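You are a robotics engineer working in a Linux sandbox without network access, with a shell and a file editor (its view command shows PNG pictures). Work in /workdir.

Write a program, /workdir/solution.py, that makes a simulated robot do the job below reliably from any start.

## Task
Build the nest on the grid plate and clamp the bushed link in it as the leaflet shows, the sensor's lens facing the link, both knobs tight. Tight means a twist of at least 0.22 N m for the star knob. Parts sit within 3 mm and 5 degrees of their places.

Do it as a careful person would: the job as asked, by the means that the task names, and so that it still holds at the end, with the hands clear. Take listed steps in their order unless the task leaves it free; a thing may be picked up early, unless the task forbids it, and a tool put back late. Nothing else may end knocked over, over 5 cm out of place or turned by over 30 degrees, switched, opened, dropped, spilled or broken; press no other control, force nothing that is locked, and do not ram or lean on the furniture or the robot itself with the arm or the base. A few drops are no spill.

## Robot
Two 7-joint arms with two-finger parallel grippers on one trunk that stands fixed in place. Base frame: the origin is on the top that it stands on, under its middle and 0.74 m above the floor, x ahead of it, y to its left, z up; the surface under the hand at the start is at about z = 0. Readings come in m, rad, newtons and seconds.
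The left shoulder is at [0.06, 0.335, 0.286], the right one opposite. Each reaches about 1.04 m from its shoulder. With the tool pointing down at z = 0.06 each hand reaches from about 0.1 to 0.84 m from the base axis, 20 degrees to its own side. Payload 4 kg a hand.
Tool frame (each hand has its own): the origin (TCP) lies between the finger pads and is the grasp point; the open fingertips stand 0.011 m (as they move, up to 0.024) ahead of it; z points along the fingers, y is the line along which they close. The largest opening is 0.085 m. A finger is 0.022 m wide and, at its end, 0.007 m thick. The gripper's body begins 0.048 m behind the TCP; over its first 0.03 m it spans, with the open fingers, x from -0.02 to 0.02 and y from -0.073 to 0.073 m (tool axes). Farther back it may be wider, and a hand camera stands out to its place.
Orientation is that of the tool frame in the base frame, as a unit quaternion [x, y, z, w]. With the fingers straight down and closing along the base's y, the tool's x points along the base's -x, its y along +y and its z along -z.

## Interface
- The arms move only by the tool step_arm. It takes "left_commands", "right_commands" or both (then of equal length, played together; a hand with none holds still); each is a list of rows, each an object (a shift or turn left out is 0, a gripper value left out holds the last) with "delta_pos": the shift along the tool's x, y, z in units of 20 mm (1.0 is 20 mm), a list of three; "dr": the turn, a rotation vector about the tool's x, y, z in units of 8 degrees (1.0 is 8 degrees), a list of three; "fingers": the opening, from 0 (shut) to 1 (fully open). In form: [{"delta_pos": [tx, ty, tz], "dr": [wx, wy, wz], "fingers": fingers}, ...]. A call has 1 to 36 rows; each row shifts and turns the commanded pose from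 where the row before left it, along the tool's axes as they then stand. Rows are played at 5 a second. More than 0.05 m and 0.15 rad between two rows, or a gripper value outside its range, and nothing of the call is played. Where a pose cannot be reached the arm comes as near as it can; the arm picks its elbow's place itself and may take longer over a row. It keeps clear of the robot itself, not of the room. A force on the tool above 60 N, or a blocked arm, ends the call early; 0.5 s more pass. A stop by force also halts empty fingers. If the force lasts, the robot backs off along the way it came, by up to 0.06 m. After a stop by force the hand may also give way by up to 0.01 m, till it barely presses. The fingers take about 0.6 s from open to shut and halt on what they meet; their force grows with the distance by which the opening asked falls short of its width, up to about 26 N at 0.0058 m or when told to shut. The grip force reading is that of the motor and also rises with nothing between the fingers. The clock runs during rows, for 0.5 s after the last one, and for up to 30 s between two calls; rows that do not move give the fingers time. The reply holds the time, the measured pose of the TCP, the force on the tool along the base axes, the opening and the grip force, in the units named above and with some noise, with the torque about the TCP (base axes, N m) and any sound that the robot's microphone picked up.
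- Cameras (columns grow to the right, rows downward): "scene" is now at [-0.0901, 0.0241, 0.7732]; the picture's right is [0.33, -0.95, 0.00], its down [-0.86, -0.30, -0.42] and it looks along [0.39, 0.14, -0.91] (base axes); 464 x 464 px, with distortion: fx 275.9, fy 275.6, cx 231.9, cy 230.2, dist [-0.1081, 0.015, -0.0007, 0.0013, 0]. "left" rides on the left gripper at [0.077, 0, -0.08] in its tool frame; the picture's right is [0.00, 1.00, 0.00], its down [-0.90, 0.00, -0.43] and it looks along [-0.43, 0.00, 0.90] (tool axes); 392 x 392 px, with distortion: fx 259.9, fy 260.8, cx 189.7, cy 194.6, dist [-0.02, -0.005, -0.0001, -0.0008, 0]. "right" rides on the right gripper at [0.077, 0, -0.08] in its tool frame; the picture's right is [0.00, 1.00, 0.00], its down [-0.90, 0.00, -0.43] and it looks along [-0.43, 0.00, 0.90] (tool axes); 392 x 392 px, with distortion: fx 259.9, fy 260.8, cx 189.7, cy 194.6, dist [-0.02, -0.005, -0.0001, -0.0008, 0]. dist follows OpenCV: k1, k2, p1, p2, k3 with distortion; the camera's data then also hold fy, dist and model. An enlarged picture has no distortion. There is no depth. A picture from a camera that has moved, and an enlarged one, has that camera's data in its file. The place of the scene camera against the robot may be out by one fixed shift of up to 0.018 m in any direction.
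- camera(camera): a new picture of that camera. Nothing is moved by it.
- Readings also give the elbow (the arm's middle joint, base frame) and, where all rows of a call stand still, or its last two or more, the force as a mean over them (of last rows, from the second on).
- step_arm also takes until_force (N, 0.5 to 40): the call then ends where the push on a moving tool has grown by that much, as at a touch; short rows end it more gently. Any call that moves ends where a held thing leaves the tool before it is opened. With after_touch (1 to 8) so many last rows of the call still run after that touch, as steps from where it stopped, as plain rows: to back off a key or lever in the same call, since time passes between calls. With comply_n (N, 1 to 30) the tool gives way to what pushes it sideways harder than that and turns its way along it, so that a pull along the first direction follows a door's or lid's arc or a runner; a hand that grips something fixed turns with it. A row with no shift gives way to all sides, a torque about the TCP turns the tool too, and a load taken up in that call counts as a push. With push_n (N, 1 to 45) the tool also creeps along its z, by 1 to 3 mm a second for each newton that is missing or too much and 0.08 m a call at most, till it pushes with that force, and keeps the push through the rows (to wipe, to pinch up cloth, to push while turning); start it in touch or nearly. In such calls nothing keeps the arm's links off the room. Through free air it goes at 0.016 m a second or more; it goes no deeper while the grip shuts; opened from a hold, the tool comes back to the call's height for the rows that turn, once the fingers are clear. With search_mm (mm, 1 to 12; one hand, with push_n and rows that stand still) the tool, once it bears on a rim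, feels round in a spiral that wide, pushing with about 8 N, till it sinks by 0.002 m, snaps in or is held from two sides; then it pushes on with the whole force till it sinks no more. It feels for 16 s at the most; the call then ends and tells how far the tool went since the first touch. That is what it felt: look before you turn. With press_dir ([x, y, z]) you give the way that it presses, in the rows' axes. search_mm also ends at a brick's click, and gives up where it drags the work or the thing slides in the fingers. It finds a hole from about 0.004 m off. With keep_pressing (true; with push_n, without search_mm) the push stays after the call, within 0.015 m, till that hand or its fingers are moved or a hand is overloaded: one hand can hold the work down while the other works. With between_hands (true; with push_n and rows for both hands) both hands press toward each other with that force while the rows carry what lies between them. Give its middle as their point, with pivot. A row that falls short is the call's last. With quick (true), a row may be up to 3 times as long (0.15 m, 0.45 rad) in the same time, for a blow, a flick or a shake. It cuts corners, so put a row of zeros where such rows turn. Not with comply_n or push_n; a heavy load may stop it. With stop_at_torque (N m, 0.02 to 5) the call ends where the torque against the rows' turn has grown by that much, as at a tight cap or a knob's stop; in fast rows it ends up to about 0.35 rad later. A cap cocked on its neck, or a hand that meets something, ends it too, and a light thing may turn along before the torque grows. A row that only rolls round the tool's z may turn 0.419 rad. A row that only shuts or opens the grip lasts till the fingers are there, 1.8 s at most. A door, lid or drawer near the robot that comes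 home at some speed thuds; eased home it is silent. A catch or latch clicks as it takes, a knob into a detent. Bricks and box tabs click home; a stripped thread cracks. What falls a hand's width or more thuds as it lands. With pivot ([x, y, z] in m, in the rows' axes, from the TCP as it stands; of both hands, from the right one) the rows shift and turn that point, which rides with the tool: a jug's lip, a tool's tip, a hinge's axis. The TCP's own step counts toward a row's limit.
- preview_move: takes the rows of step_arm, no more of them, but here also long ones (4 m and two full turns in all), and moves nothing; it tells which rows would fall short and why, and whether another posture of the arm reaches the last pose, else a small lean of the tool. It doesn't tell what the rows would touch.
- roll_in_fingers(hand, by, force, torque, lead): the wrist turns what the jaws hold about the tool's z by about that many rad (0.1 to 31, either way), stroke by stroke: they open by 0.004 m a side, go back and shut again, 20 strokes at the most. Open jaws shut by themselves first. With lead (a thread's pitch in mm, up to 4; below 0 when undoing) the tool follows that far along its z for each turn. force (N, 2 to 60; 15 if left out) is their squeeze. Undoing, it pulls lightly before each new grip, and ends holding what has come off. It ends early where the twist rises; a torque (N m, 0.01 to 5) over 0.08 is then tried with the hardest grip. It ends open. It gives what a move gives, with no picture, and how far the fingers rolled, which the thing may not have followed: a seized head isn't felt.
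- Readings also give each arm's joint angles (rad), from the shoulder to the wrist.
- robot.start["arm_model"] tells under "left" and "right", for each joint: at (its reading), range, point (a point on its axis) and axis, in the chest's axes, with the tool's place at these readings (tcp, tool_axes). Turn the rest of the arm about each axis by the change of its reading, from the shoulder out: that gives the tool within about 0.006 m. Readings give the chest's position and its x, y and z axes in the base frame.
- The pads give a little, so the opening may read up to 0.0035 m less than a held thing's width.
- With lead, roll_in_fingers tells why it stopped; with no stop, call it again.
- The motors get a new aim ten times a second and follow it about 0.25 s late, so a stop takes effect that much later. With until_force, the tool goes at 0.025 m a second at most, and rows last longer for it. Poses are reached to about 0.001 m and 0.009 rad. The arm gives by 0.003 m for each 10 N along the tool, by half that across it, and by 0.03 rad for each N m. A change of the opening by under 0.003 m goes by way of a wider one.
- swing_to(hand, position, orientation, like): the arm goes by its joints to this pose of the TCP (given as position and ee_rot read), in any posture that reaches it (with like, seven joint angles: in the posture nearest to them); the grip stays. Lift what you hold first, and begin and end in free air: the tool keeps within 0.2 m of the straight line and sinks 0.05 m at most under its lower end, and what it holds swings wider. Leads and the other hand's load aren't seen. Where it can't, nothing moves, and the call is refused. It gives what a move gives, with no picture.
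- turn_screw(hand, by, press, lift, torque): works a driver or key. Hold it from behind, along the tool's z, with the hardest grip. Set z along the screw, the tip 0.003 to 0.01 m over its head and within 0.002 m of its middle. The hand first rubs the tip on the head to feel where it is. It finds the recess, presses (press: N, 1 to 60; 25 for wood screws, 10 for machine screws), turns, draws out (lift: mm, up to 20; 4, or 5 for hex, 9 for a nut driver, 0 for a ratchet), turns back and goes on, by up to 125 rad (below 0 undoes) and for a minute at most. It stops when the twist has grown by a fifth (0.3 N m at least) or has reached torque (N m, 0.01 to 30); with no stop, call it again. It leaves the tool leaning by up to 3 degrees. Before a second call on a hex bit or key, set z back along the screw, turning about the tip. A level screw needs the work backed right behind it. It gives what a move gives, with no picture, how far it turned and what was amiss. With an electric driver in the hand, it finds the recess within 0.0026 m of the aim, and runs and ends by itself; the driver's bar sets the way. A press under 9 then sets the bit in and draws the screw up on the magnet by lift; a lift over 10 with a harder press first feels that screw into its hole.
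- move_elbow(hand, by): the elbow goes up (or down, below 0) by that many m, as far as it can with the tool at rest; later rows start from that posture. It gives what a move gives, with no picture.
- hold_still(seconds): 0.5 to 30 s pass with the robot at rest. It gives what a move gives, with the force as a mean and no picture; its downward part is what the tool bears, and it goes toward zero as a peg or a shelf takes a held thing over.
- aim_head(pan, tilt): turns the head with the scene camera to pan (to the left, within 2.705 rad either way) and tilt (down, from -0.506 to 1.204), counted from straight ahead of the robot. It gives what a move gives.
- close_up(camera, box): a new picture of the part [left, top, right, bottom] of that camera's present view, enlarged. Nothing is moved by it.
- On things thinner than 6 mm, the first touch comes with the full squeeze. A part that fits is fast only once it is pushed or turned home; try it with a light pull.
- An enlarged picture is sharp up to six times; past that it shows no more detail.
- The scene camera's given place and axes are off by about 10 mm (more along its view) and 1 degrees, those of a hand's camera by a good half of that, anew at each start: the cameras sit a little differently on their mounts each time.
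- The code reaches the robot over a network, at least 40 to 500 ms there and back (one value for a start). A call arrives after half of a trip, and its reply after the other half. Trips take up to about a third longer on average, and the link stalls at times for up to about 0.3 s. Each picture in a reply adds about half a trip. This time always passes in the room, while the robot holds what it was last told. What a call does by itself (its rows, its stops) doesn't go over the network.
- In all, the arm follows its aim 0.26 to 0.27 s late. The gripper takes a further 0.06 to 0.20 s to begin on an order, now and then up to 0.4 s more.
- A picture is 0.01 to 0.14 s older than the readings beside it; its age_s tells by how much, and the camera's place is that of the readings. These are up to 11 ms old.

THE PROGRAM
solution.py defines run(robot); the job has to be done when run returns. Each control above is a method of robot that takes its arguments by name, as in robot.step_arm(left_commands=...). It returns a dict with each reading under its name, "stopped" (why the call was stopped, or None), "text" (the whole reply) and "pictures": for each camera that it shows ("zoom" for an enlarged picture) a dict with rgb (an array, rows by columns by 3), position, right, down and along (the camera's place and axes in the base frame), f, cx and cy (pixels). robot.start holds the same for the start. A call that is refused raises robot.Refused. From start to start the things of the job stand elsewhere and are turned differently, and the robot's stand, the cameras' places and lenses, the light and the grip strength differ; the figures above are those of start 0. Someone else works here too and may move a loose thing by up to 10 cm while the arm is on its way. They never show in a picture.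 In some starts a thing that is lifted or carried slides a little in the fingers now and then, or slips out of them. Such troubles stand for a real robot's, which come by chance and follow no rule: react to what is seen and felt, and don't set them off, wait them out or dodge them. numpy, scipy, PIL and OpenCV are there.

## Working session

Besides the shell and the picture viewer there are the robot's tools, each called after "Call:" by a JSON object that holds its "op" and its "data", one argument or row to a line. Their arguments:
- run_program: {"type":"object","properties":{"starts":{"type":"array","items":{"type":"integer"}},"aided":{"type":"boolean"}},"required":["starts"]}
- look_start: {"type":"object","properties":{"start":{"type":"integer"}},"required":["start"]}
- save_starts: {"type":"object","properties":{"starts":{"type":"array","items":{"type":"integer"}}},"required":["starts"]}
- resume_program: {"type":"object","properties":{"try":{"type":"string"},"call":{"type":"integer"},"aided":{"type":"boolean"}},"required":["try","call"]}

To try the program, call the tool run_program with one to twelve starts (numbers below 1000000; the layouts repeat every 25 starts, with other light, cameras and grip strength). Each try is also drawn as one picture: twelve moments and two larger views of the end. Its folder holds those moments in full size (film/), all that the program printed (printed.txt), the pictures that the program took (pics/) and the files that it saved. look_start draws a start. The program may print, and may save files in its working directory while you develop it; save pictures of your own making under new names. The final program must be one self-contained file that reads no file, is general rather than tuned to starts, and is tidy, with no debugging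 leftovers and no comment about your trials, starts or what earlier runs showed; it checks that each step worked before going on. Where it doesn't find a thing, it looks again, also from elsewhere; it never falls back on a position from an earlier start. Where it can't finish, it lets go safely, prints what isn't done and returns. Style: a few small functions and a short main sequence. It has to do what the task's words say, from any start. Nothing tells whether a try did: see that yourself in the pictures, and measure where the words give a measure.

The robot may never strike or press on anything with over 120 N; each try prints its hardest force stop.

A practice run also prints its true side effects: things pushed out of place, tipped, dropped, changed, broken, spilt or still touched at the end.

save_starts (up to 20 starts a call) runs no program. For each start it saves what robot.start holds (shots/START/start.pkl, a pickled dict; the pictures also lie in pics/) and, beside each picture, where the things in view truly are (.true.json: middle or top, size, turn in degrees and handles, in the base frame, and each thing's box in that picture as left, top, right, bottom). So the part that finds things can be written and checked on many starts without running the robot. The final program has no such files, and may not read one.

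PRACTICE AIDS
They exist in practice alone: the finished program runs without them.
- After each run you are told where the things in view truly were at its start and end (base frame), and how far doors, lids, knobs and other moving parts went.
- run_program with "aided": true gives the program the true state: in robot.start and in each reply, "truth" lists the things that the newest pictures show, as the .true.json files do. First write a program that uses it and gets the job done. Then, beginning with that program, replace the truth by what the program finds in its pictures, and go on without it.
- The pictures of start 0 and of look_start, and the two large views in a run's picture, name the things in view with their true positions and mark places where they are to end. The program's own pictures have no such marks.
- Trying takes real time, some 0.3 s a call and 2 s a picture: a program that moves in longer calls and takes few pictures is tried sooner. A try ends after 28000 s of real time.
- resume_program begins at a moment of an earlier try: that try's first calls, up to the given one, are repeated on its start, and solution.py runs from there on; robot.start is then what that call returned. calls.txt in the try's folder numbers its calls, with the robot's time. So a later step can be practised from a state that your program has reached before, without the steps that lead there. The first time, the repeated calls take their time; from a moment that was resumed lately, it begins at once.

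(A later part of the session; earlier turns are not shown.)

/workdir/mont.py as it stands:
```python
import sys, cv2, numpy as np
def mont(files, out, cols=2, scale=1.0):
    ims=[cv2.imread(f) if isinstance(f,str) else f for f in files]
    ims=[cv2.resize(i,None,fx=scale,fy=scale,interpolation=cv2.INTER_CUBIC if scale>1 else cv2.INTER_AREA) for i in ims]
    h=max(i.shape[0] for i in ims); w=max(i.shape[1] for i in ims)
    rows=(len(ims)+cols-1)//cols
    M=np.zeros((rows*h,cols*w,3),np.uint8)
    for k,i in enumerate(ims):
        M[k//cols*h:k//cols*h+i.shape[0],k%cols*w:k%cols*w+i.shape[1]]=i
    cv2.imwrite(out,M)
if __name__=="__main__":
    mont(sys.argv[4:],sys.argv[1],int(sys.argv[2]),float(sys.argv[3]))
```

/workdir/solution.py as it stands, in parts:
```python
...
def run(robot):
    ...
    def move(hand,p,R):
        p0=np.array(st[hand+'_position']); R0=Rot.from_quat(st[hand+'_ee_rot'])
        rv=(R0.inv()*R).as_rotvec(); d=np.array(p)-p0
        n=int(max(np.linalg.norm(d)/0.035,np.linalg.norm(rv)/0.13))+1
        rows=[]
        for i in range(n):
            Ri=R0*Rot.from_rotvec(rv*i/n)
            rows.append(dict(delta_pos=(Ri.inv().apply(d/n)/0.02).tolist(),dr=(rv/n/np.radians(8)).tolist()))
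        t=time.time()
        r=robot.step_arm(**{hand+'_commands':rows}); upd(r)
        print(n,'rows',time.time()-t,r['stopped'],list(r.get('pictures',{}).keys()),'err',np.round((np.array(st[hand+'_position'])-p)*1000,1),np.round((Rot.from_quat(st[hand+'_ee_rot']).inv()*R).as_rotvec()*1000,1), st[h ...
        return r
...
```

```bash
cd /workdir; ls runs/004_start0 runs/004_start0/pics | head -80 | tr '\n' ' '; head -22 runs/004_start0/printed.txt; python3 -c "
import sys; print(sys.version)
import pkgutil; print([m.name for m in pkgutil.iter_modules() if 'site-packages' in str(m.module_finder) or 'dist-packages' in str(m.module_finder)])"; python3 mont.py v/a.png 4 1 $(ls runs/004_start0/pics/0[0-9][0-9]_*.png | tail -n +4 | head -12)
```

```text
runs/004_start0: calls.txt film film.png log.pkl pics printed.txt solution.py  runs/004_start0/pics: 000_left.json 000_left.png 000_right.json 000_right.png 000_scene.json 000_scene.png 003_right.json 003_right.png 004_zoom.json 004_zoom.png 005_zoom.json 005_zoom.png 006_zoom.json 006_zoom.png 009_right.json 009_right.png 010_zoom.json 010_zoom.png 011_zoom.json 011_zoom.png 012_zoom.json 012_zoom.png 014_right.json 014_right.png 016_right.json 016_right.png 019_right.json 019_right.png 022_right.json 022_right.png 024_right.json 024_right.png 028_left.json 028_left.png 030_zoom.json 030_zoom.png 031_zoom.json 031_zoom.png 032_zoom.json 032_zoom.png 034_left.json 034_left.png 035_zoom.json 035_zoom.png 036_zoom.json 036_zoom.png 037_zoom.json 037_zoom.png 040_left.json 040_left.png 042_left.json 042_left.png 044_left.json 044_left.png 047_left.json 047_left.png 049_left.json 049_left.png 5 rows 1.2831580638885498 None [] err [-1.9  0.2  0.7] [0. 4. 0.] [0.965, 0.538, -0.024, 1.314, 0.016, 1.288, 2.15] 1.7
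t: 1.7
left_position: [0.4359, 0.4506, 0.3728]
left_ee_rot: [0.0, 1.0, 0.0, 0.0]
left_force: [-0.6, -0.2, 0.3]
left_torque: [-0.01, -0.03, 0.0]
left_opening: 0.0852
left_finger_force: 0.0
left_joint angles: [0.087, 0.199, 0.51, 1.443, -0.098, 1.524, -2.721]
left_elbow: [0.1464, 0.3305, 0.6969]
right_position: [0.3481, 0.1002, 0.2507]
right_ee_rot: [0.0, 1.0, 0.0, 0.002]
right_force: [0.2, 0.3, -0.4]
right_torque: [0.02, -0.03, 0.0]
right_opening: 0.0855
right_finger_force: 0.1
right_joint angles: [0.965, 0.538, -0.024, 1.314, 0.016, 1.288, 2.15]
right_elbow: [0.1887, -0.1578, 0.6462]
right joints allow a turn about the tool's z of: [5.934, -1.571]
chest position: [-0.0, -0.0002, 0.2858]
chest axes: [[1.0, 0.0, 0.0], [0.0, 1.0, 0.0], [0.0, 0.0, 1.0]]
head pan, tilt: [0.333, 1.143]
3.13.15 (main, Aug  5 2026, 12:25:43) [GCC 15.3.0]
['OpenGL', 'PIL', 'absl', 'etils', 'fsspec', 'glfw', 'importlib_resources', 'mujoco', 'numpy', 'scipy', 'typing_extensions', 'zipp']
```

View /workdir/v/a.png

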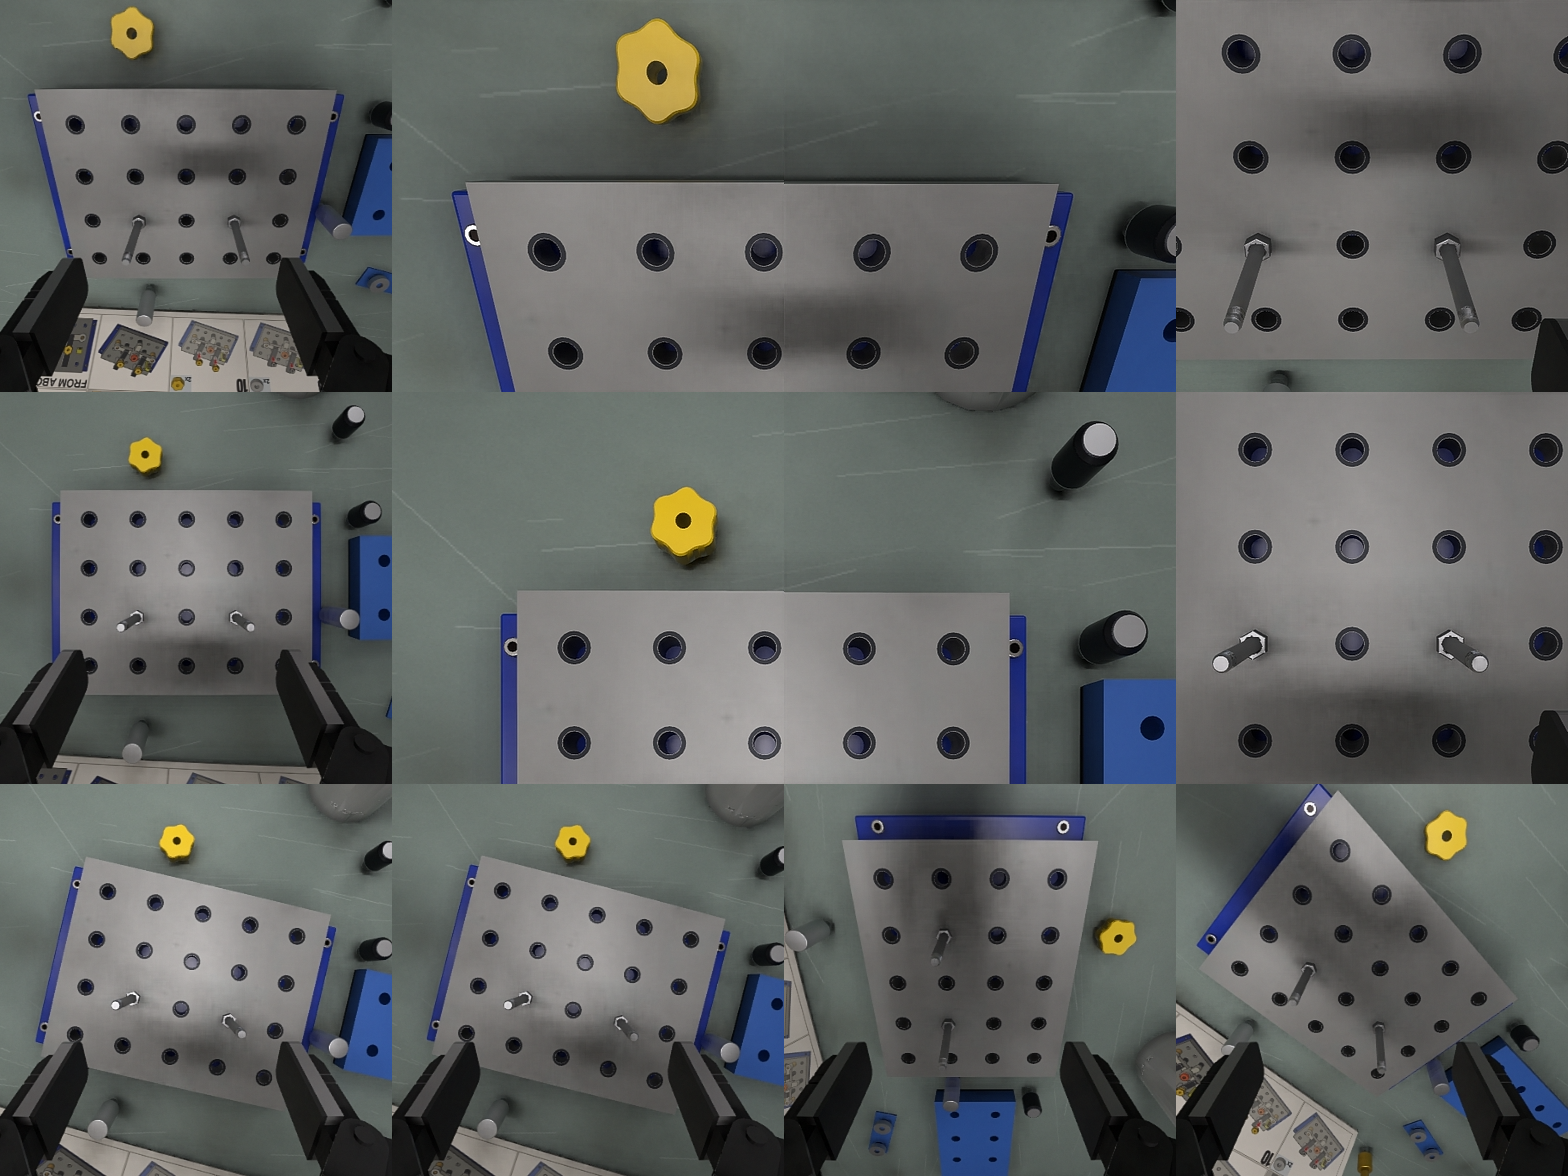

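```bash
cd /workdir; cat > cal0.py <<'EOF'
import pickle,numpy as np,cv2
from scipy.optimize import least_squares
from scipy.spatial.transform import Rotation as Rot
from scipy.ndimage import map_coordinates
log=pickle.load(open('runs/004_start0/log.pkl','rb'))
def proj(p,P,m):
    R=np.stack([p['right'],p['down'],p['along']],1)
    c=p['position']+R@m[:3]; R=R@Rot.from_rotvec(m[3:6]).as_matrix()
    q=(P-c)@R; x=q[...,0]/q[...,2]; y=q[...,1]/q[...,2]
    if 'dist' in p:
        k1,k2,p1,p2,k3=p['dist']; r2=x*x+y*y; s=1+k1*r2+k2*r2*r2
        x,y=x*s+2*p1*x*y+p2*(r2+2*x*x), y*s+p1*(r2+2*y*y)+2*p2*x*y
    return np.stack([x*p['f']+p['cx'],y*p.get('fy',p['f'])+p['cy']],-1)
def holes(pl):
    c,s=np.cos(pl[3]),np.sin(pl[3])
    g=np.array([[(i-1.5)*pl[4],(j-2)*pl[4]] for i in range(4) for j in range(5) if not(i==2 and j in(1,3))])
    return np.c_[g@np.array([[c,s],[-s,c]])+pl[:2],np.full(len(g),pl[2])]
def measure(p,H,m,span):
    g=p['rgb'].astype(np.float32).mean(2); out=[]
    a=np.linspace(0,2*np.pi,48,endpoint=False); D=np.c_[np.cos(a),np.sin(a),0*a]
    for k,h in enumerate(H):
        uv=proj(p,h,m)
        if uv.min()<15 or uv.max()>377: continue
        # blob
        xs=np.linspace(-span,span,41); X,Y=np.meshgrid(xs,xs); P=h+np.stack([X,Y,0*X],-1)
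        if span>0.002:
            best=None
            def samp(r):
                u=proj(p,P[:,:,None]+r*D[::3],m); return map_coordinates(g,[u[...,1],u[...,0]],order=1)
            sc=np.log(samp(.0105)+5).mean(-1)-np.log(samp(.007)+5).mean(-1); i=np.unravel_index(sc.argmax(),sc.shape); h=P[i]
        for it in range(2):
            rs=np.linspace(.007,.011,33)
            u=proj(p,h+rs[None,:,None]*D[:,None],m); v=map_coordinates(g,[u[...,1],u[...,0]],order=3)
            d=np.diff(v,axis=1); w=np.maximum(d-0.5*d.max(1,keepdims=True),0)+1e-9; r=(w*(rs[1:]+rs[:-1])/2).sum(1)/w.sum(1)
            A=np.c_[D[:,:2],np.ones(48)]; sol=np.linalg.lstsq(A,r,rcond=None)[0]; res=np.std(r-A@sol)
            h=h+np.r_[sol[:2],0]
        if res<0.00015: out.append((k,proj(p,h,m),sol[2]))
    return out
for hand in('right','left'):
    pics=[p for h,s,p in log if h==hand]
    x=np.r_[np.zeros(6),0.325,0.2,0.03,0,0.05]
    for span in (0.02,0.008,0.001):
        M=[measure(p,holes(x[6:]),x[:6],span) for p in pics]
        def f(x):
            H=holes(x[6:]); return np.concatenate([(proj(p,H[[k for k,_,_ in m]],x[:6])-np.array([u for _,u,_ in m])).ravel()*260/p['f'] for p,m in zip(pics,M) if m])
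        r=least_squares(f,x,loss='soft_l1',f_scale=0.3); x=r.x
        print(hand,[len(m) for m in M],np.round(x*1000,2),np.std(r.fun),np.mean([q[2] for m in M for q in m]))
    for p,m in zip(pics,M):
        if m: print(round(p['f']),np.round((proj(p,holes(x[6:])[[k for k,_,_ in m]],x[:6])-np.array([u for _,u,_ in m])).mean(0),2),p['age_s'])
EOF
python3 cal0.py
```

```text
right [17, 4, 4, 12, 16, 4, 4, 13, 17, 18, 17, 17, 18] [  4.15  -5.23 -67.36   0.78   2.62   1.28 329.38 199.81  31.22  -0.91
  62.94] 0.14997357932200675 0.008750021352354474Traceback (most recent call last):
  File "/workdir/cal0.py", line 46, in <module>
    r=least_squares(f,x,loss='soft_l1',f_scale=0.3); x=r.x
    return func(*args, **kwargs)
    vector_fun = VectorFunction(
        fun_wrapped,
    ...<6 lines>...
        workers=workers
    )
    self._update_fun()
    ~~~~~~~~~~~~~~~~^^
    self.f = self.fun_wrapped(xp_copy(self.x))
             ~~~~~~~~~~~~~~~~^^^^^^^^^^^^^^^^^
    return np.atleast_1d(self.fun(x))
                         ~~~~~~~~^^^
    return self.f(x, *self.args, **self.kwargs)
           ~~~~~~^^^^^^^^^^^^^^^^^^^^^^^^^^^^^^
  File "/workdir/cal0.py", line 45, in f
    H=holes(x[6:]); return np.concatenate([(proj(p,H[[k for k,_,_ in m]],x[:6])-np.array([u for _,u,_ in m])).ravel()*260/p['f'] for p,m in zip(pics,M) if m])
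                           ~~~~~~~~~~~~~~^^^^^^^^^^^^^^^^^^^^^^^^^^^^^^^^^^^^^^^^^^^^^^^^^^^^^^^^^^^^^^^^^^^^^^^^^^^^^^^^^^^^^^^^^^^^^^^^^^^^^^^^^^^^^^^^^^^^^
ValueError: need at least one array to concatenate
```

```bash
cd /workdir; sed -i 's/\*pl\[4\]/*0.05/g' cal0.py; python3 cal0.py
```

```text
right [17, 4, 4, 12, 16, 4, 4, 13, 17, 18, 17, 17, 18] [ 3.3100e+00 -3.7100e+00  7.6000e-01  7.7000e-01  3.0200e+00  2.3000e-01
  3.2936e+02  1.9982e+02  3.2050e+01  2.0000e-02  5.0000e+01] 0.20737778054770006 0.008750021352354474
right [18, 6, 4, 12, 16, 6, 4, 13, 17, 18, 17, 17, 18] [ 3.2400e+00 -3.7100e+00  7.4000e-01  7.4000e-01  3.2400e+00  1.9000e-01
  3.2937e+02  1.9982e+02  3.2060e+01  4.0000e-02  5.0000e+01] 0.20635039830416757 0.008625898183154712
right [18, 6, 4, 12, 16, 6, 4, 13, 17, 18, 17, 17, 18] [ 3.2400e+00 -3.7100e+00  7.4000e-01  7.4000e-01  3.2300e+00  2.2000e-01
  3.2937e+02  1.9982e+02  3.2070e+01  2.0000e-02  5.0000e+01] 0.20632260513385794 0.008627239648223798
260 [ 0.08 -0.15] 0.112
506 [-0.5  -0.35] 0.126
501 [-0.23 -0.14] 0.104
516 [-0.34 -0.18] 0.125
260 [-0.29 -0.45] 0.115
506 [-0.3  -0.29] 0.123
501 [ 0.05 -0.21] 0.101
516 [-0.23 -0.23] 0.102
260 [0.17 0.22] 0.129
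260 [0.06 0.18] 0.116
260 [-0.01 -0.07] 0.101
260 [0.05 0.34] 0.108
260 [0.27 0.2 ] 0.127
left [16, 4, 4, 11, 16, 4, 4, 10, 17, 18, 17, 17, 18] [ -2.6    7.86 -11.74  -1.26   7.46   2.8  330.08 200.45  33.39   1.34
  50.  ] 0.13254441755413854 0.00824096948987564
left [16, 4, 4, 11, 16, 4, 4, 13, 17, 18, 17, 16, 18] [ -2.52   7.85 -11.73  -1.27   7.13   3.5  330.08 200.46  33.39   0.6
  50.  ] 0.13130789693540526 0.008552402937628338
left [16, 4, 4, 11, 16, 4, 4, 13, 17, 18, 17, 16, 18] [ -2.52   7.85 -11.73  -1.28   7.13   3.5  330.08 200.46  33.38   0.61
  50.  ] 0.1313160185348697 0.008552205349490614
260 [0.19 0.02] 0.121
506 [-0.28 -0.37] 0.109
501 [-0.27 -0.35] 0.107
516 [-0.2  -0.36] 0.108
260 [0.21 0.04] 0.108
506 [-0.26 -0.3 ] 0.119
501 [-0.1  -0.21] 0.117
516 [-0.17 -0.17] 0.119
260 [-0.07  0.09] 0.103
260 [-0.01 -0.02] 0.121
260 [-0.08  0.01] 0.107
260 [0.27 0.15] 0.096
260 [-0.1   0.05] 0.107
```

```bash
cd /workdir; mkdir -p dev; cat > dev/x_lib.py <<'EOF'
import numpy as np, pickle, time, cv2
from scipy.spatial.transform import Rotation as Rot
def down(yaw, tilt=0.0, roll=0.0):
    return Rot.from_euler('z', yaw,degrees=True) * Rot.from_quat([0,1,0,0]) * Rot.from_euler('y', tilt,degrees=True)* Rot.from_euler('x', roll,degrees=True)
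class X:
    def __init__(s,robot):
        s.r=robot; s.st=dict(robot.start); s.log=[]
    def upd(s,r):
        s.st.update({k:v for k,v in r.items() if k!='pictures'}); return r
    def pose(s,h): return np.array(s.st[h+'_position']),Rot.from_quat(s.st[h+'_ee_rot'])
    def move(s,h,p,R,fingers=None,step=0.035,**kw):
        p0,R0=s.pose(h)
        rv=(R0.inv()*R).as_rotvec(); d=np.array(p)-p0
        n=int(max(np.linalg.norm(d)/step,np.linalg.norm(rv)/0.13))+1
        rows=[]
        for i in range(n):
            Ri=R0*Rot.from_rotvec(rv*i/n)
            rows.append(dict(delta_pos=(Ri.inv().apply(d/n)/0.02).tolist(),dr=(rv/n/np.radians(8)).tolist()))
            if fingers is not None: rows[-1]['fingers']=fingers
        r=s.upd(s.r.step_arm(**{h+'_commands':rows},**kw)); s.rep('move',h,p,R,r); return r
    def rep(s,w,h,p,R,r):
        p1,R1=s.pose(h)
        print(w,h,r['stopped'],'err',np.round((p1-p)*1000,1),np.round((R1.inv()*R).as_rotvec()*1000),s.st[h+'_joint angles'],s.st[h+'_force'],s.st['t'])
    def swing(s,h,p,R,like=None):
        try:
            kw={} if like is None else dict(like=list(like))
            r=s.upd(s.r.swing_to(hand=h,position=[float(v) for v in p],orientation=R.as_quat().tolist(),**kw)); s.rep('swing',h,p,R,r); return True
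        except s.r.Refused as e:
            print('refused',h,p,e); return False
    def shot(s,cam,box=None,tag=''):
        r=s.r.camera(camera=cam) if box is None else s.r.close_up(camera=cam,box=[float(b) for b in box])
        p=r['pictures'][cam if box is None else 'zoom']; s.upd(r)
        s.log.append((cam,tag,{k:v for k,v in s.st.items() if k not in('pictures','arm_model')},p)); return p
    def aim(s,h,look,yaw,tilt,dist,swing=True):
        R=down(yaw,tilt); c=np.array(look)-dist*R.apply([-0.43,0,0.903]); p=c-R.apply([0.077,0,-0.08])
        return s.swing(h,p,R) if swing else s.move(h,p,R)
    def zoom(s,cam,P,half,tag=''):
        pos,R=s.pose(cam); c=pos+R.apply([0.077,0,-0.08]); q=R.inv().apply(np.array(P)-c)
        z=q@[-0.43,0,0.903]; u=189.7+260*q[1]/z; v=194.6+260*(q@[-0.903,0,-0.43])/z; w=260*half/z
        u=np.clip(u,w,392-w); v=np.clip(v,w,392-w)
        return s.shot(cam,[u-w,v-w,u+w,v+w],tag)
    def save(s): pickle.dump(s.log,open('log.pkl','wb'))
EOF
cat > dev/x1.py <<'EOF'
def run(robot):
    x=X(robot)
    x.swing('right',[0.3,-0.35,0.35],down(0))
    L=[0.33,0.2,0.03]
    for yaw,tilt,d in ((0,0,.22),(0,25,.35),(-60,10,.25),(-120,0,.3),(170,10,.25),(60,0,.2)):
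        if x.aim('left',L,yaw,tilt,d): x.shot('left',tag='cal')
    def side(h,name,P,half,views):
        for yaw,tilt,d in views:
            if x.aim(h,P,yaw,tilt,d): x.zoom(h,P,half,name)
    side('left','sensor',[.612,.585,.03],.045,[(30,-25,.28),(10,25,.25),(70,-20,.28)])
    side('left','pin',[.561,.433,.03],.045,[(20,-25,.28),(20,25,.25)])
    side('left','washers',[.476,.486,.01],.06,[(0,-25,.3),(0,25,.25)])
    side('left','bush',[.325,.672,.018],.04,[(90,-25,.28),(90,25,.25)])
    side('left','pad',[.23,.643,.02],.04,[(160,-25,.28),(90,25,.25)])
    x.aim('left',[.7,.3,.12],-60,-35,.4); x.shot('left',tag='leaflet')
    x.swing('left',[0.35,0.6,0.35],down(0))
    for yaw,tilt,d in ((0,0,.22),(0,25,.35),(60,0,.25),(120,0,.3),(-90,25,.25),(-45,0,.2)):
        if x.aim('right',L,yaw,tilt,d): x.shot('right',tag='cal')
    side('right','post',[.482,.148,.03],.045,[(60,-25,.28)])
    side('right','stud',[.355,.15,.06],.055,[(80,-30,.3)])
    side('right','hole',[.255,.1,.032],.025,[(80,0,.2)])
    side('right','knob',[.416,-.264,.01],.035,[(0,-25,.28),(0,25,.22)])
    side('right','strap',[.315,-.244,.006],.075,[(10,-25,.3),(10,25,.25)])
    side('right','link',[.185,-.186,.017],.13,[(170,-25,.33),(170,25,.3)])
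    side('right','link',[.175,-.186,.017],.06,[(-110,-25,.3),(170,-25,.3)])
    x.aim('right',[-0.05,0,.15],160,-35,.5); x.shot('right',tag='pole')
    x.swing('left',[0.35,0.35,0.3],down(90))
    x.aim('right',[0.35,.35,.37],90,-65,.35); x.shot('right',tag='hand')
    x.move('left',[0.35,0.35,0.3],down(90),fingers=0.3); x.shot('right',tag='hand')
    x.swing('left',[0.35,0.35,0.3],down(0)); x.shot('right',tag='hand')
    x.save()
EOF
cat dev/x_lib.py dev/x1.py > solution.py
```

```text
(no output)
```

Call:
{"op": "run_program", "data": {
  "starts": [0]
}}

```text
start 0: the program ran to its end; ended at 201 s after 77 calls; force stops 0; side effects: none; picture: runs/005_start0/film.png
truly, at the start (base frame, m): rest pad middle [0.247, 0.39, 0.019], turned 144.0 degrees; part sensor middle [0.612, 0.585, 0.03], turned -53.0 degrees; locating pin middle [0.561, 0.433, 0.03], turned 92.0 degrees; heel post middle [0.355, 0.356, 0.027], turned -50.0 degrees; heel post middle [0.482, 0.148, 0.027], turned 15.0 degrees; alloy link middle [0.185, -0.186, 0.017], turned -103.0 degrees; orange bush middle [0.325, 0.672, 0.018], turned -85.0 degrees; clamp strap middle [0.541, -0.169, 0.006], turned 42.0 degrees; thick washer middle [0.484, 0.515, 0.011], turned -107.0 degrees; clamp strap middle [0.315, -0.244, 0.006], turned 13.0 degrees; thick washer middle [0.467, 0.457, 0.011], turned -107.0 degrees; star knob middle [0.183, 0.156, 0.011], turned 83.0 degrees; star knob middle [0.416, -0.264, 0.011], turned -97.0 degrees; leaflet middle [0.619, 0.175, 0.133], turned -93.0 degrees; washer stand middle [0.476, 0.486, 0.006], turned -107.0 degrees; blue parts board middle [0.325, 0.495, 0.011], turned -90.0 degrees
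truly, at the end (base frame, m): rest pad middle [0.148, 0.374, 0.019], turned -78.0 degrees; rest pad middle [0.247, 0.39, 0.019], turned 144.0 degrees; rest pad middle [0.23, 0.643, 0.019], turned -127.0 degrees; part sensor middle [0.612, 0.585, 0.03], turned -53.0 degrees; locating pin middle [0.153, 0.639, 0.03], turned 25.0 degrees; locating pin middle [0.561, 0.433, 0.03], turned 92.0 degrees; heel post middle [0.355, 0.356, 0.027], turned -50.0 degrees; heel post middle [0.482, 0.148, 0.027], turned 15.0 degrees; alloy link middle [0.185, -0.186, 0.017], turned -103.0 degrees; orange bush middle [0.325, 0.672, 0.018], turned -85.0 degrees; clamp strap middle [0.541, -0.169, 0.006], turned 42.0 degrees; thick washer middle [0.484, 0.515, 0.011], turned -107.0 degrees; clamp strap middle [0.315, -0.244, 0.006], turned 13.0 degrees; thick washer middle [0.467, 0.457, 0.011], turned -107.0 degrees; star knob middle [0.183, 0.156, 0.011], turned 83.0 degrees; star knob middle [0.416, -0.264, 0.011], turned -97.0 degrees
ght [0.36314542 0.2        0.2749964 ] it found no way there; nothing moved
swing right None err [-0.2 -0.2 -0.2] [2. 1. 0.] [0.632, 0.949, -1.072, 1.234, 0.81, 1.393, 2.557] [0.0, 0.5, 0.1] 99.8
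swing right None err [-0.4 -0.1 -0.5] [ 2. -4. -0.] [1.124, 0.684, 0.202, 1.159, -0.131, 1.316, -1.981] [0.5, 0.4, 0.2] 114.2
swing right None err [-0.7  0.2 -0.5] [2. 3. 2.] [0.347, 0.738, -0.974, 1.702, 0.667, 0.646, 0.044] [-0.6, -0.4, -1.1] 121.4
swing right None err [-0.   0.2 -0.8] [ 2.  4. -2.] [0.812, 0.937, -0.684, 1.145, 0.571, 1.241, 0.89] [0.4, 0.2, -0.8] 125.3
swing right None err [-0.4  0.  -0.1] [1. 4. 5.] [0.012, 0.726, -1.119, 1.887, 1.051, 0.651, 2.538] [-0.1, -0.2, 0.5] 131.5
swing right None err [-0.  -0.4  0.1] [-5.  1. -0.] [0.777, 0.218, 0.14, 2.171, 2.283, -0.506, 1.463] [-0.4, 0.0, 0.4] 136.5
swing right None err [-0.2  0.2 -0.6] [0. 3. 3.] [1.792, 0.775, 1.093, 1.737, 2.379, -1.121, 0.944] [0.6, 0.0, -0.3] 140.4
refused right [ 0.3036209  -0.264       0.14830461] it found no way there; nothing moved
swing right None err [-0.2 -0.2 -0.6] [-2. -1. -0.] [0.73, 1.009, 1.183, 1.541, 2.421, -1.628, 0.572] [0.2, 0.1, 0.0] 144.8
refused right [ 0.18913583 -0.26619325  0.15703801] it found no way there; nothing moved
swing right None err [-0.2  0.   0.4] [-2.  5. -3.] [1.049, 0.89, 1.347, 1.859, 2.505, -1.532, 0.728] [0.2, 1.1, 0.7] 147.3
swing right None err [-0.3  0.1  0.3] [ 2.  3. -0.] [1.086, 0.956, 1.585, 1.873, 2.403, -1.78, -2.569] [-0.1, 0.4, 0.1] 158.3
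swing right None err [-0.1  0.3  0.2] [-4. -0. -1.] [-0.009, -0.681, -1.007, 2.417, -0.218, 0.927, -1.0] [-0.3, 0.5, 0.5] 168.3
swing right None err [-0.3  0.2 -0. ] [-2. -0.  3.] [0.96, 0.508, -0.178, 1.787, 0.126, 1.292, 0.028] [0.7, 0.9, 0.0] 172.8
swing right None err [ 0.3 -0.2 -0.2] [-3.  1. -5.] [0.466, 0.403, 0.279, 1.977, -0.279, 1.206, -0.208] [0.0, -0.3, -0.8] 175.4
swing right None err [ 0.2 -0.3  0.4] [ 3. -3. -4.] [0.178, 0.23, -0.291, 1.566, -0.377, 1.777, -0.827] [0.0, -0.1, 0.8] 178.6
swing left None err [-0.4  0.  -0.4] [-3.  0. -1.] [1.689, -0.506, 1.232, 1.936, 0.483, 1.407, 0.988] [0.2, -0.9, 0.1] 189.3
swing right None err [ 0.  -0.2 -0.1] [-1.  2.  1.] [0.066, 0.18, -0.485, 1.974, -1.36, 0.853, -1.187] [-0.3, -1.2, 0.8] 193.1
move left None err [0.2 0.8 0.3] [ 6. -3.  0.] [1.696, -0.508, 1.244, 1.925, 0.48, 1.415, 0.995] [0.4, -0.1, 0.0] 195.1
swing left None err [-0.2  0.4 -0.1] [-2. -2.  0.] [1.902, -0.778, 1.096, 1.929, 0.674, 1.621, 2.225] [0.2, -0.2, 0.3] 200.0
```

```bash
cd /workdir; d=$(ls -d runs/* | tail -1); cut -c1-170 $d/printed.txt | head -30
```

```text
swing right None err [ 0.   0.  -0.2] [4. 0. 4.] [1.443, -0.513, 0.92, 1.892, 0.396, 1.576, 2.555] [0.3, 0.7, -0.3] 3.8
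swing left None err [-0.4  0.  -0.5] [-4.  6. -2.] [-1.676, -0.597, -1.646, 2.227, -0.733, 1.0, -2.674] [0.3, 0.3, 0.0] 10.3
swing left None err [ 0.2  0.4 -0.3] [-3.  3. -3.] [-2.152, -0.714, -1.801, 1.543, -0.536, 1.845, -2.742] [0.3, 0.3, 0.5] 14.1
swing left None err [-0.6 -0.4  0.2] [1. 0. 1.] [-1.751, -0.545, -1.841, 2.019, -0.426, 1.114, -1.981] [-0.1, -0.1, -0.2] 17.7
swing left None err [ 0.  -0.1 -0.2] [2. 1. 0.] [-0.613, 0.237, -1.044, 2.023, 0.241, 1.009, -1.597] [0.2, -0.2, 0.2] 22.1
swing left None err [ 0.5 -0.2 -0. ] [-3. -0.  1.] [0.028, 0.099, -0.506, 2.267, 0.19, 0.634, -0.503] [-0.6, -0.2, -0.3] 26.7
swing left None err [0.3 0.2 0.3] [-2. -1.  4.] [-0.428, 0.635, -1.292, 2.204, 0.799, 0.915, 0.73] [-0.3, 0.3, 0.9] 31.6
swing left None err [-0.2 -0.  -0. ] [ 1. -2.  0.] [-1.007, 0.534, -0.885, 1.997, 1.058, 0.586, 2.049] [-0.4, 0.6, 0.8] 36.8
refused left [0.64543838 0.59089609 0.17498422] it found no way there; nothing moved
swing left None err [-0.   0.1 -0.4] [ 1. -3.  3.] [-0.429, 0.616, -0.476, 1.583, 0.726, 0.986, 1.559] [-0.2, 0.7, -1.0] 40.0
swing left None err [-0.6 -0.2  0.1] [ 3. -2.  0.] [-0.337, 0.213, -0.305, 2.281, 0.686, 0.304, 2.222] [-0.3, -0.4, 0.1] 43.4
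swing left None err [-1.7  0.8  0.4] [5. 1. 2.] [-0.419, 1.117, -0.702, 0.654, 0.478, 1.913, 2.787] [-0.1, 0.8, 0.1] 49.5
swing left stopped (left hand): the arm was blocked (hand on something outside); the commanded pose is now the measured one err [242.6 -42.   14.9] [  -2. -867.  355.] [-
swing left None err [-0.2  0.2  0. ] [2. 1. 2.] [-0.679, 1.08, -1.065, 1.129, 0.796, 1.805, 2.882] [-0.5, 0.2, 0.5] 53.5
swing left None err [ 0.3  0.2 -0.1] [-6.  3. -0.] [-0.016, 0.25, 0.414, 2.299, 0.637, 0.517, 1.436] [-0.2, 0.1, 0.2] 59.1
swing left None err [-0.2  0.2 -0.6] [-3.  0.  1.] [-1.377, 0.846, -0.569, 1.265, 0.147, 1.475, 2.428] [-0.4, 0.0, 0.1] 64.0
swing left None err [ 0.2 -0.4 -0.2] [ 1. -3. -1.] [-0.094, 0.616, 0.661, 1.745, 0.012, 1.114, 1.044] [-0.1, 0.0, 0.0] 69.3
swing left None err [-0.4 -0.1  0.1] [-3.  0.  1.] [-1.641, 0.75, -0.705, 1.529, 0.227, 1.391, 2.478] [0.4, -0.5, 0.0] 74.8
swing left None err [ 0.6 -0.1  0.1] [ 1. -4.  0.] [-0.49, 0.613, 0.3, 1.234, -0.763, 1.508, -1.216] [0.9, -0.2, 0.3] 86.8
swing left None err [-0.2 -0.3 -0.1] [2. 4. 4.] [-0.229, 0.216, 0.672, 1.515, -0.138, 1.454, -2.239] [0.0, 0.0, 0.2] 91.2
swing right None err [ 0.2  0.6 -0.8] [0. 2. 0.] [1.114, 0.791, -0.023, 1.187, 0.019, 1.164, 2.005] [0.6, 0.2, 0.2] 95.5
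refused right [0.36314542 0.2        0.2749964 ] it found no way there; nothing moved
swing right None err [-0.2 -0.2 -0.2] [2. 1. 0.] [0.632, 0.949, -1.072, 1.234, 0.81, 1.393, 2.557] [0.0, 0.5, 0.1] 99.8
swing right None err [-0.4 -0.1 -0.5] [ 2. -4. -0.] [1.124, 0.684, 0.202, 1.159, -0.131, 1.316, -1.981] [0.5, 0.4, 0.2] 114.2
swing right None err [-0.7  0.2 -0.5] [2. 3. 2.] [0.347, 0.738, -0.974, 1.702, 0.667, 0.646, 0.044] [-0.6, -0.4, -1.1] 121.4
swing right None err [-0.   0.2 -0.8] [ 2.  4. -2.] [0.812, 0.937, -0.684, 1.145, 0.571, 1.241, 0.89] [0.4, 0.2, -0.8] 125.3
swing right None err [-0.4  0.  -0.1] [1. 4. 5.] [0.012, 0.726, -1.119, 1.887, 1.051, 0.651, 2.538] [-0.1, -0.2, 0.5] 131.5
swing right None err [-0.  -0.4  0.1] [-5.  1. -0.] [0.777, 0.218, 0.14, 2.171, 2.283, -0.506, 1.463] [-0.4, 0.0, 0.4] 136.5
swing right None err [-0.2  0.2 -0.6] [0. 3. 3.] [1.792, 0.775, 1.093, 1.737, 2.379, -1.121, 0.944] [0.6, 0.0, -0.3] 140.4
refused right [ 0.3036209  -0.264       0.14830461] it found no way there; nothing moved
```

```bash
cd /workdir; cat > showlog.py <<'EOF'
import pickle,sys,cv2
from mont import mont
def show(path,out,sel,cols=4,scale=1):
    log=pickle.load(open(path,'rb')); ims=[]
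    for i,(c,t,s,p) in enumerate(log):
        if sel(i,t):
            im=p['rgb'][...,::-1].copy(); cv2.putText(im,f'{i} {t}',(3,14),0,0.5,(0,255,255),1); ims.append(im)
    mont(ims,out,cols,scale)
EOF
python3 -c "
from showlog import *
show('runs/005_start0/log.pkl','v/a.png',lambda i,t:t!='cal' and i<21)
show('runs/005_start0/log.pkl','v/b.png',lambda i,t:t!='cal' and i>=21)
"
```

```text
(no output)
```

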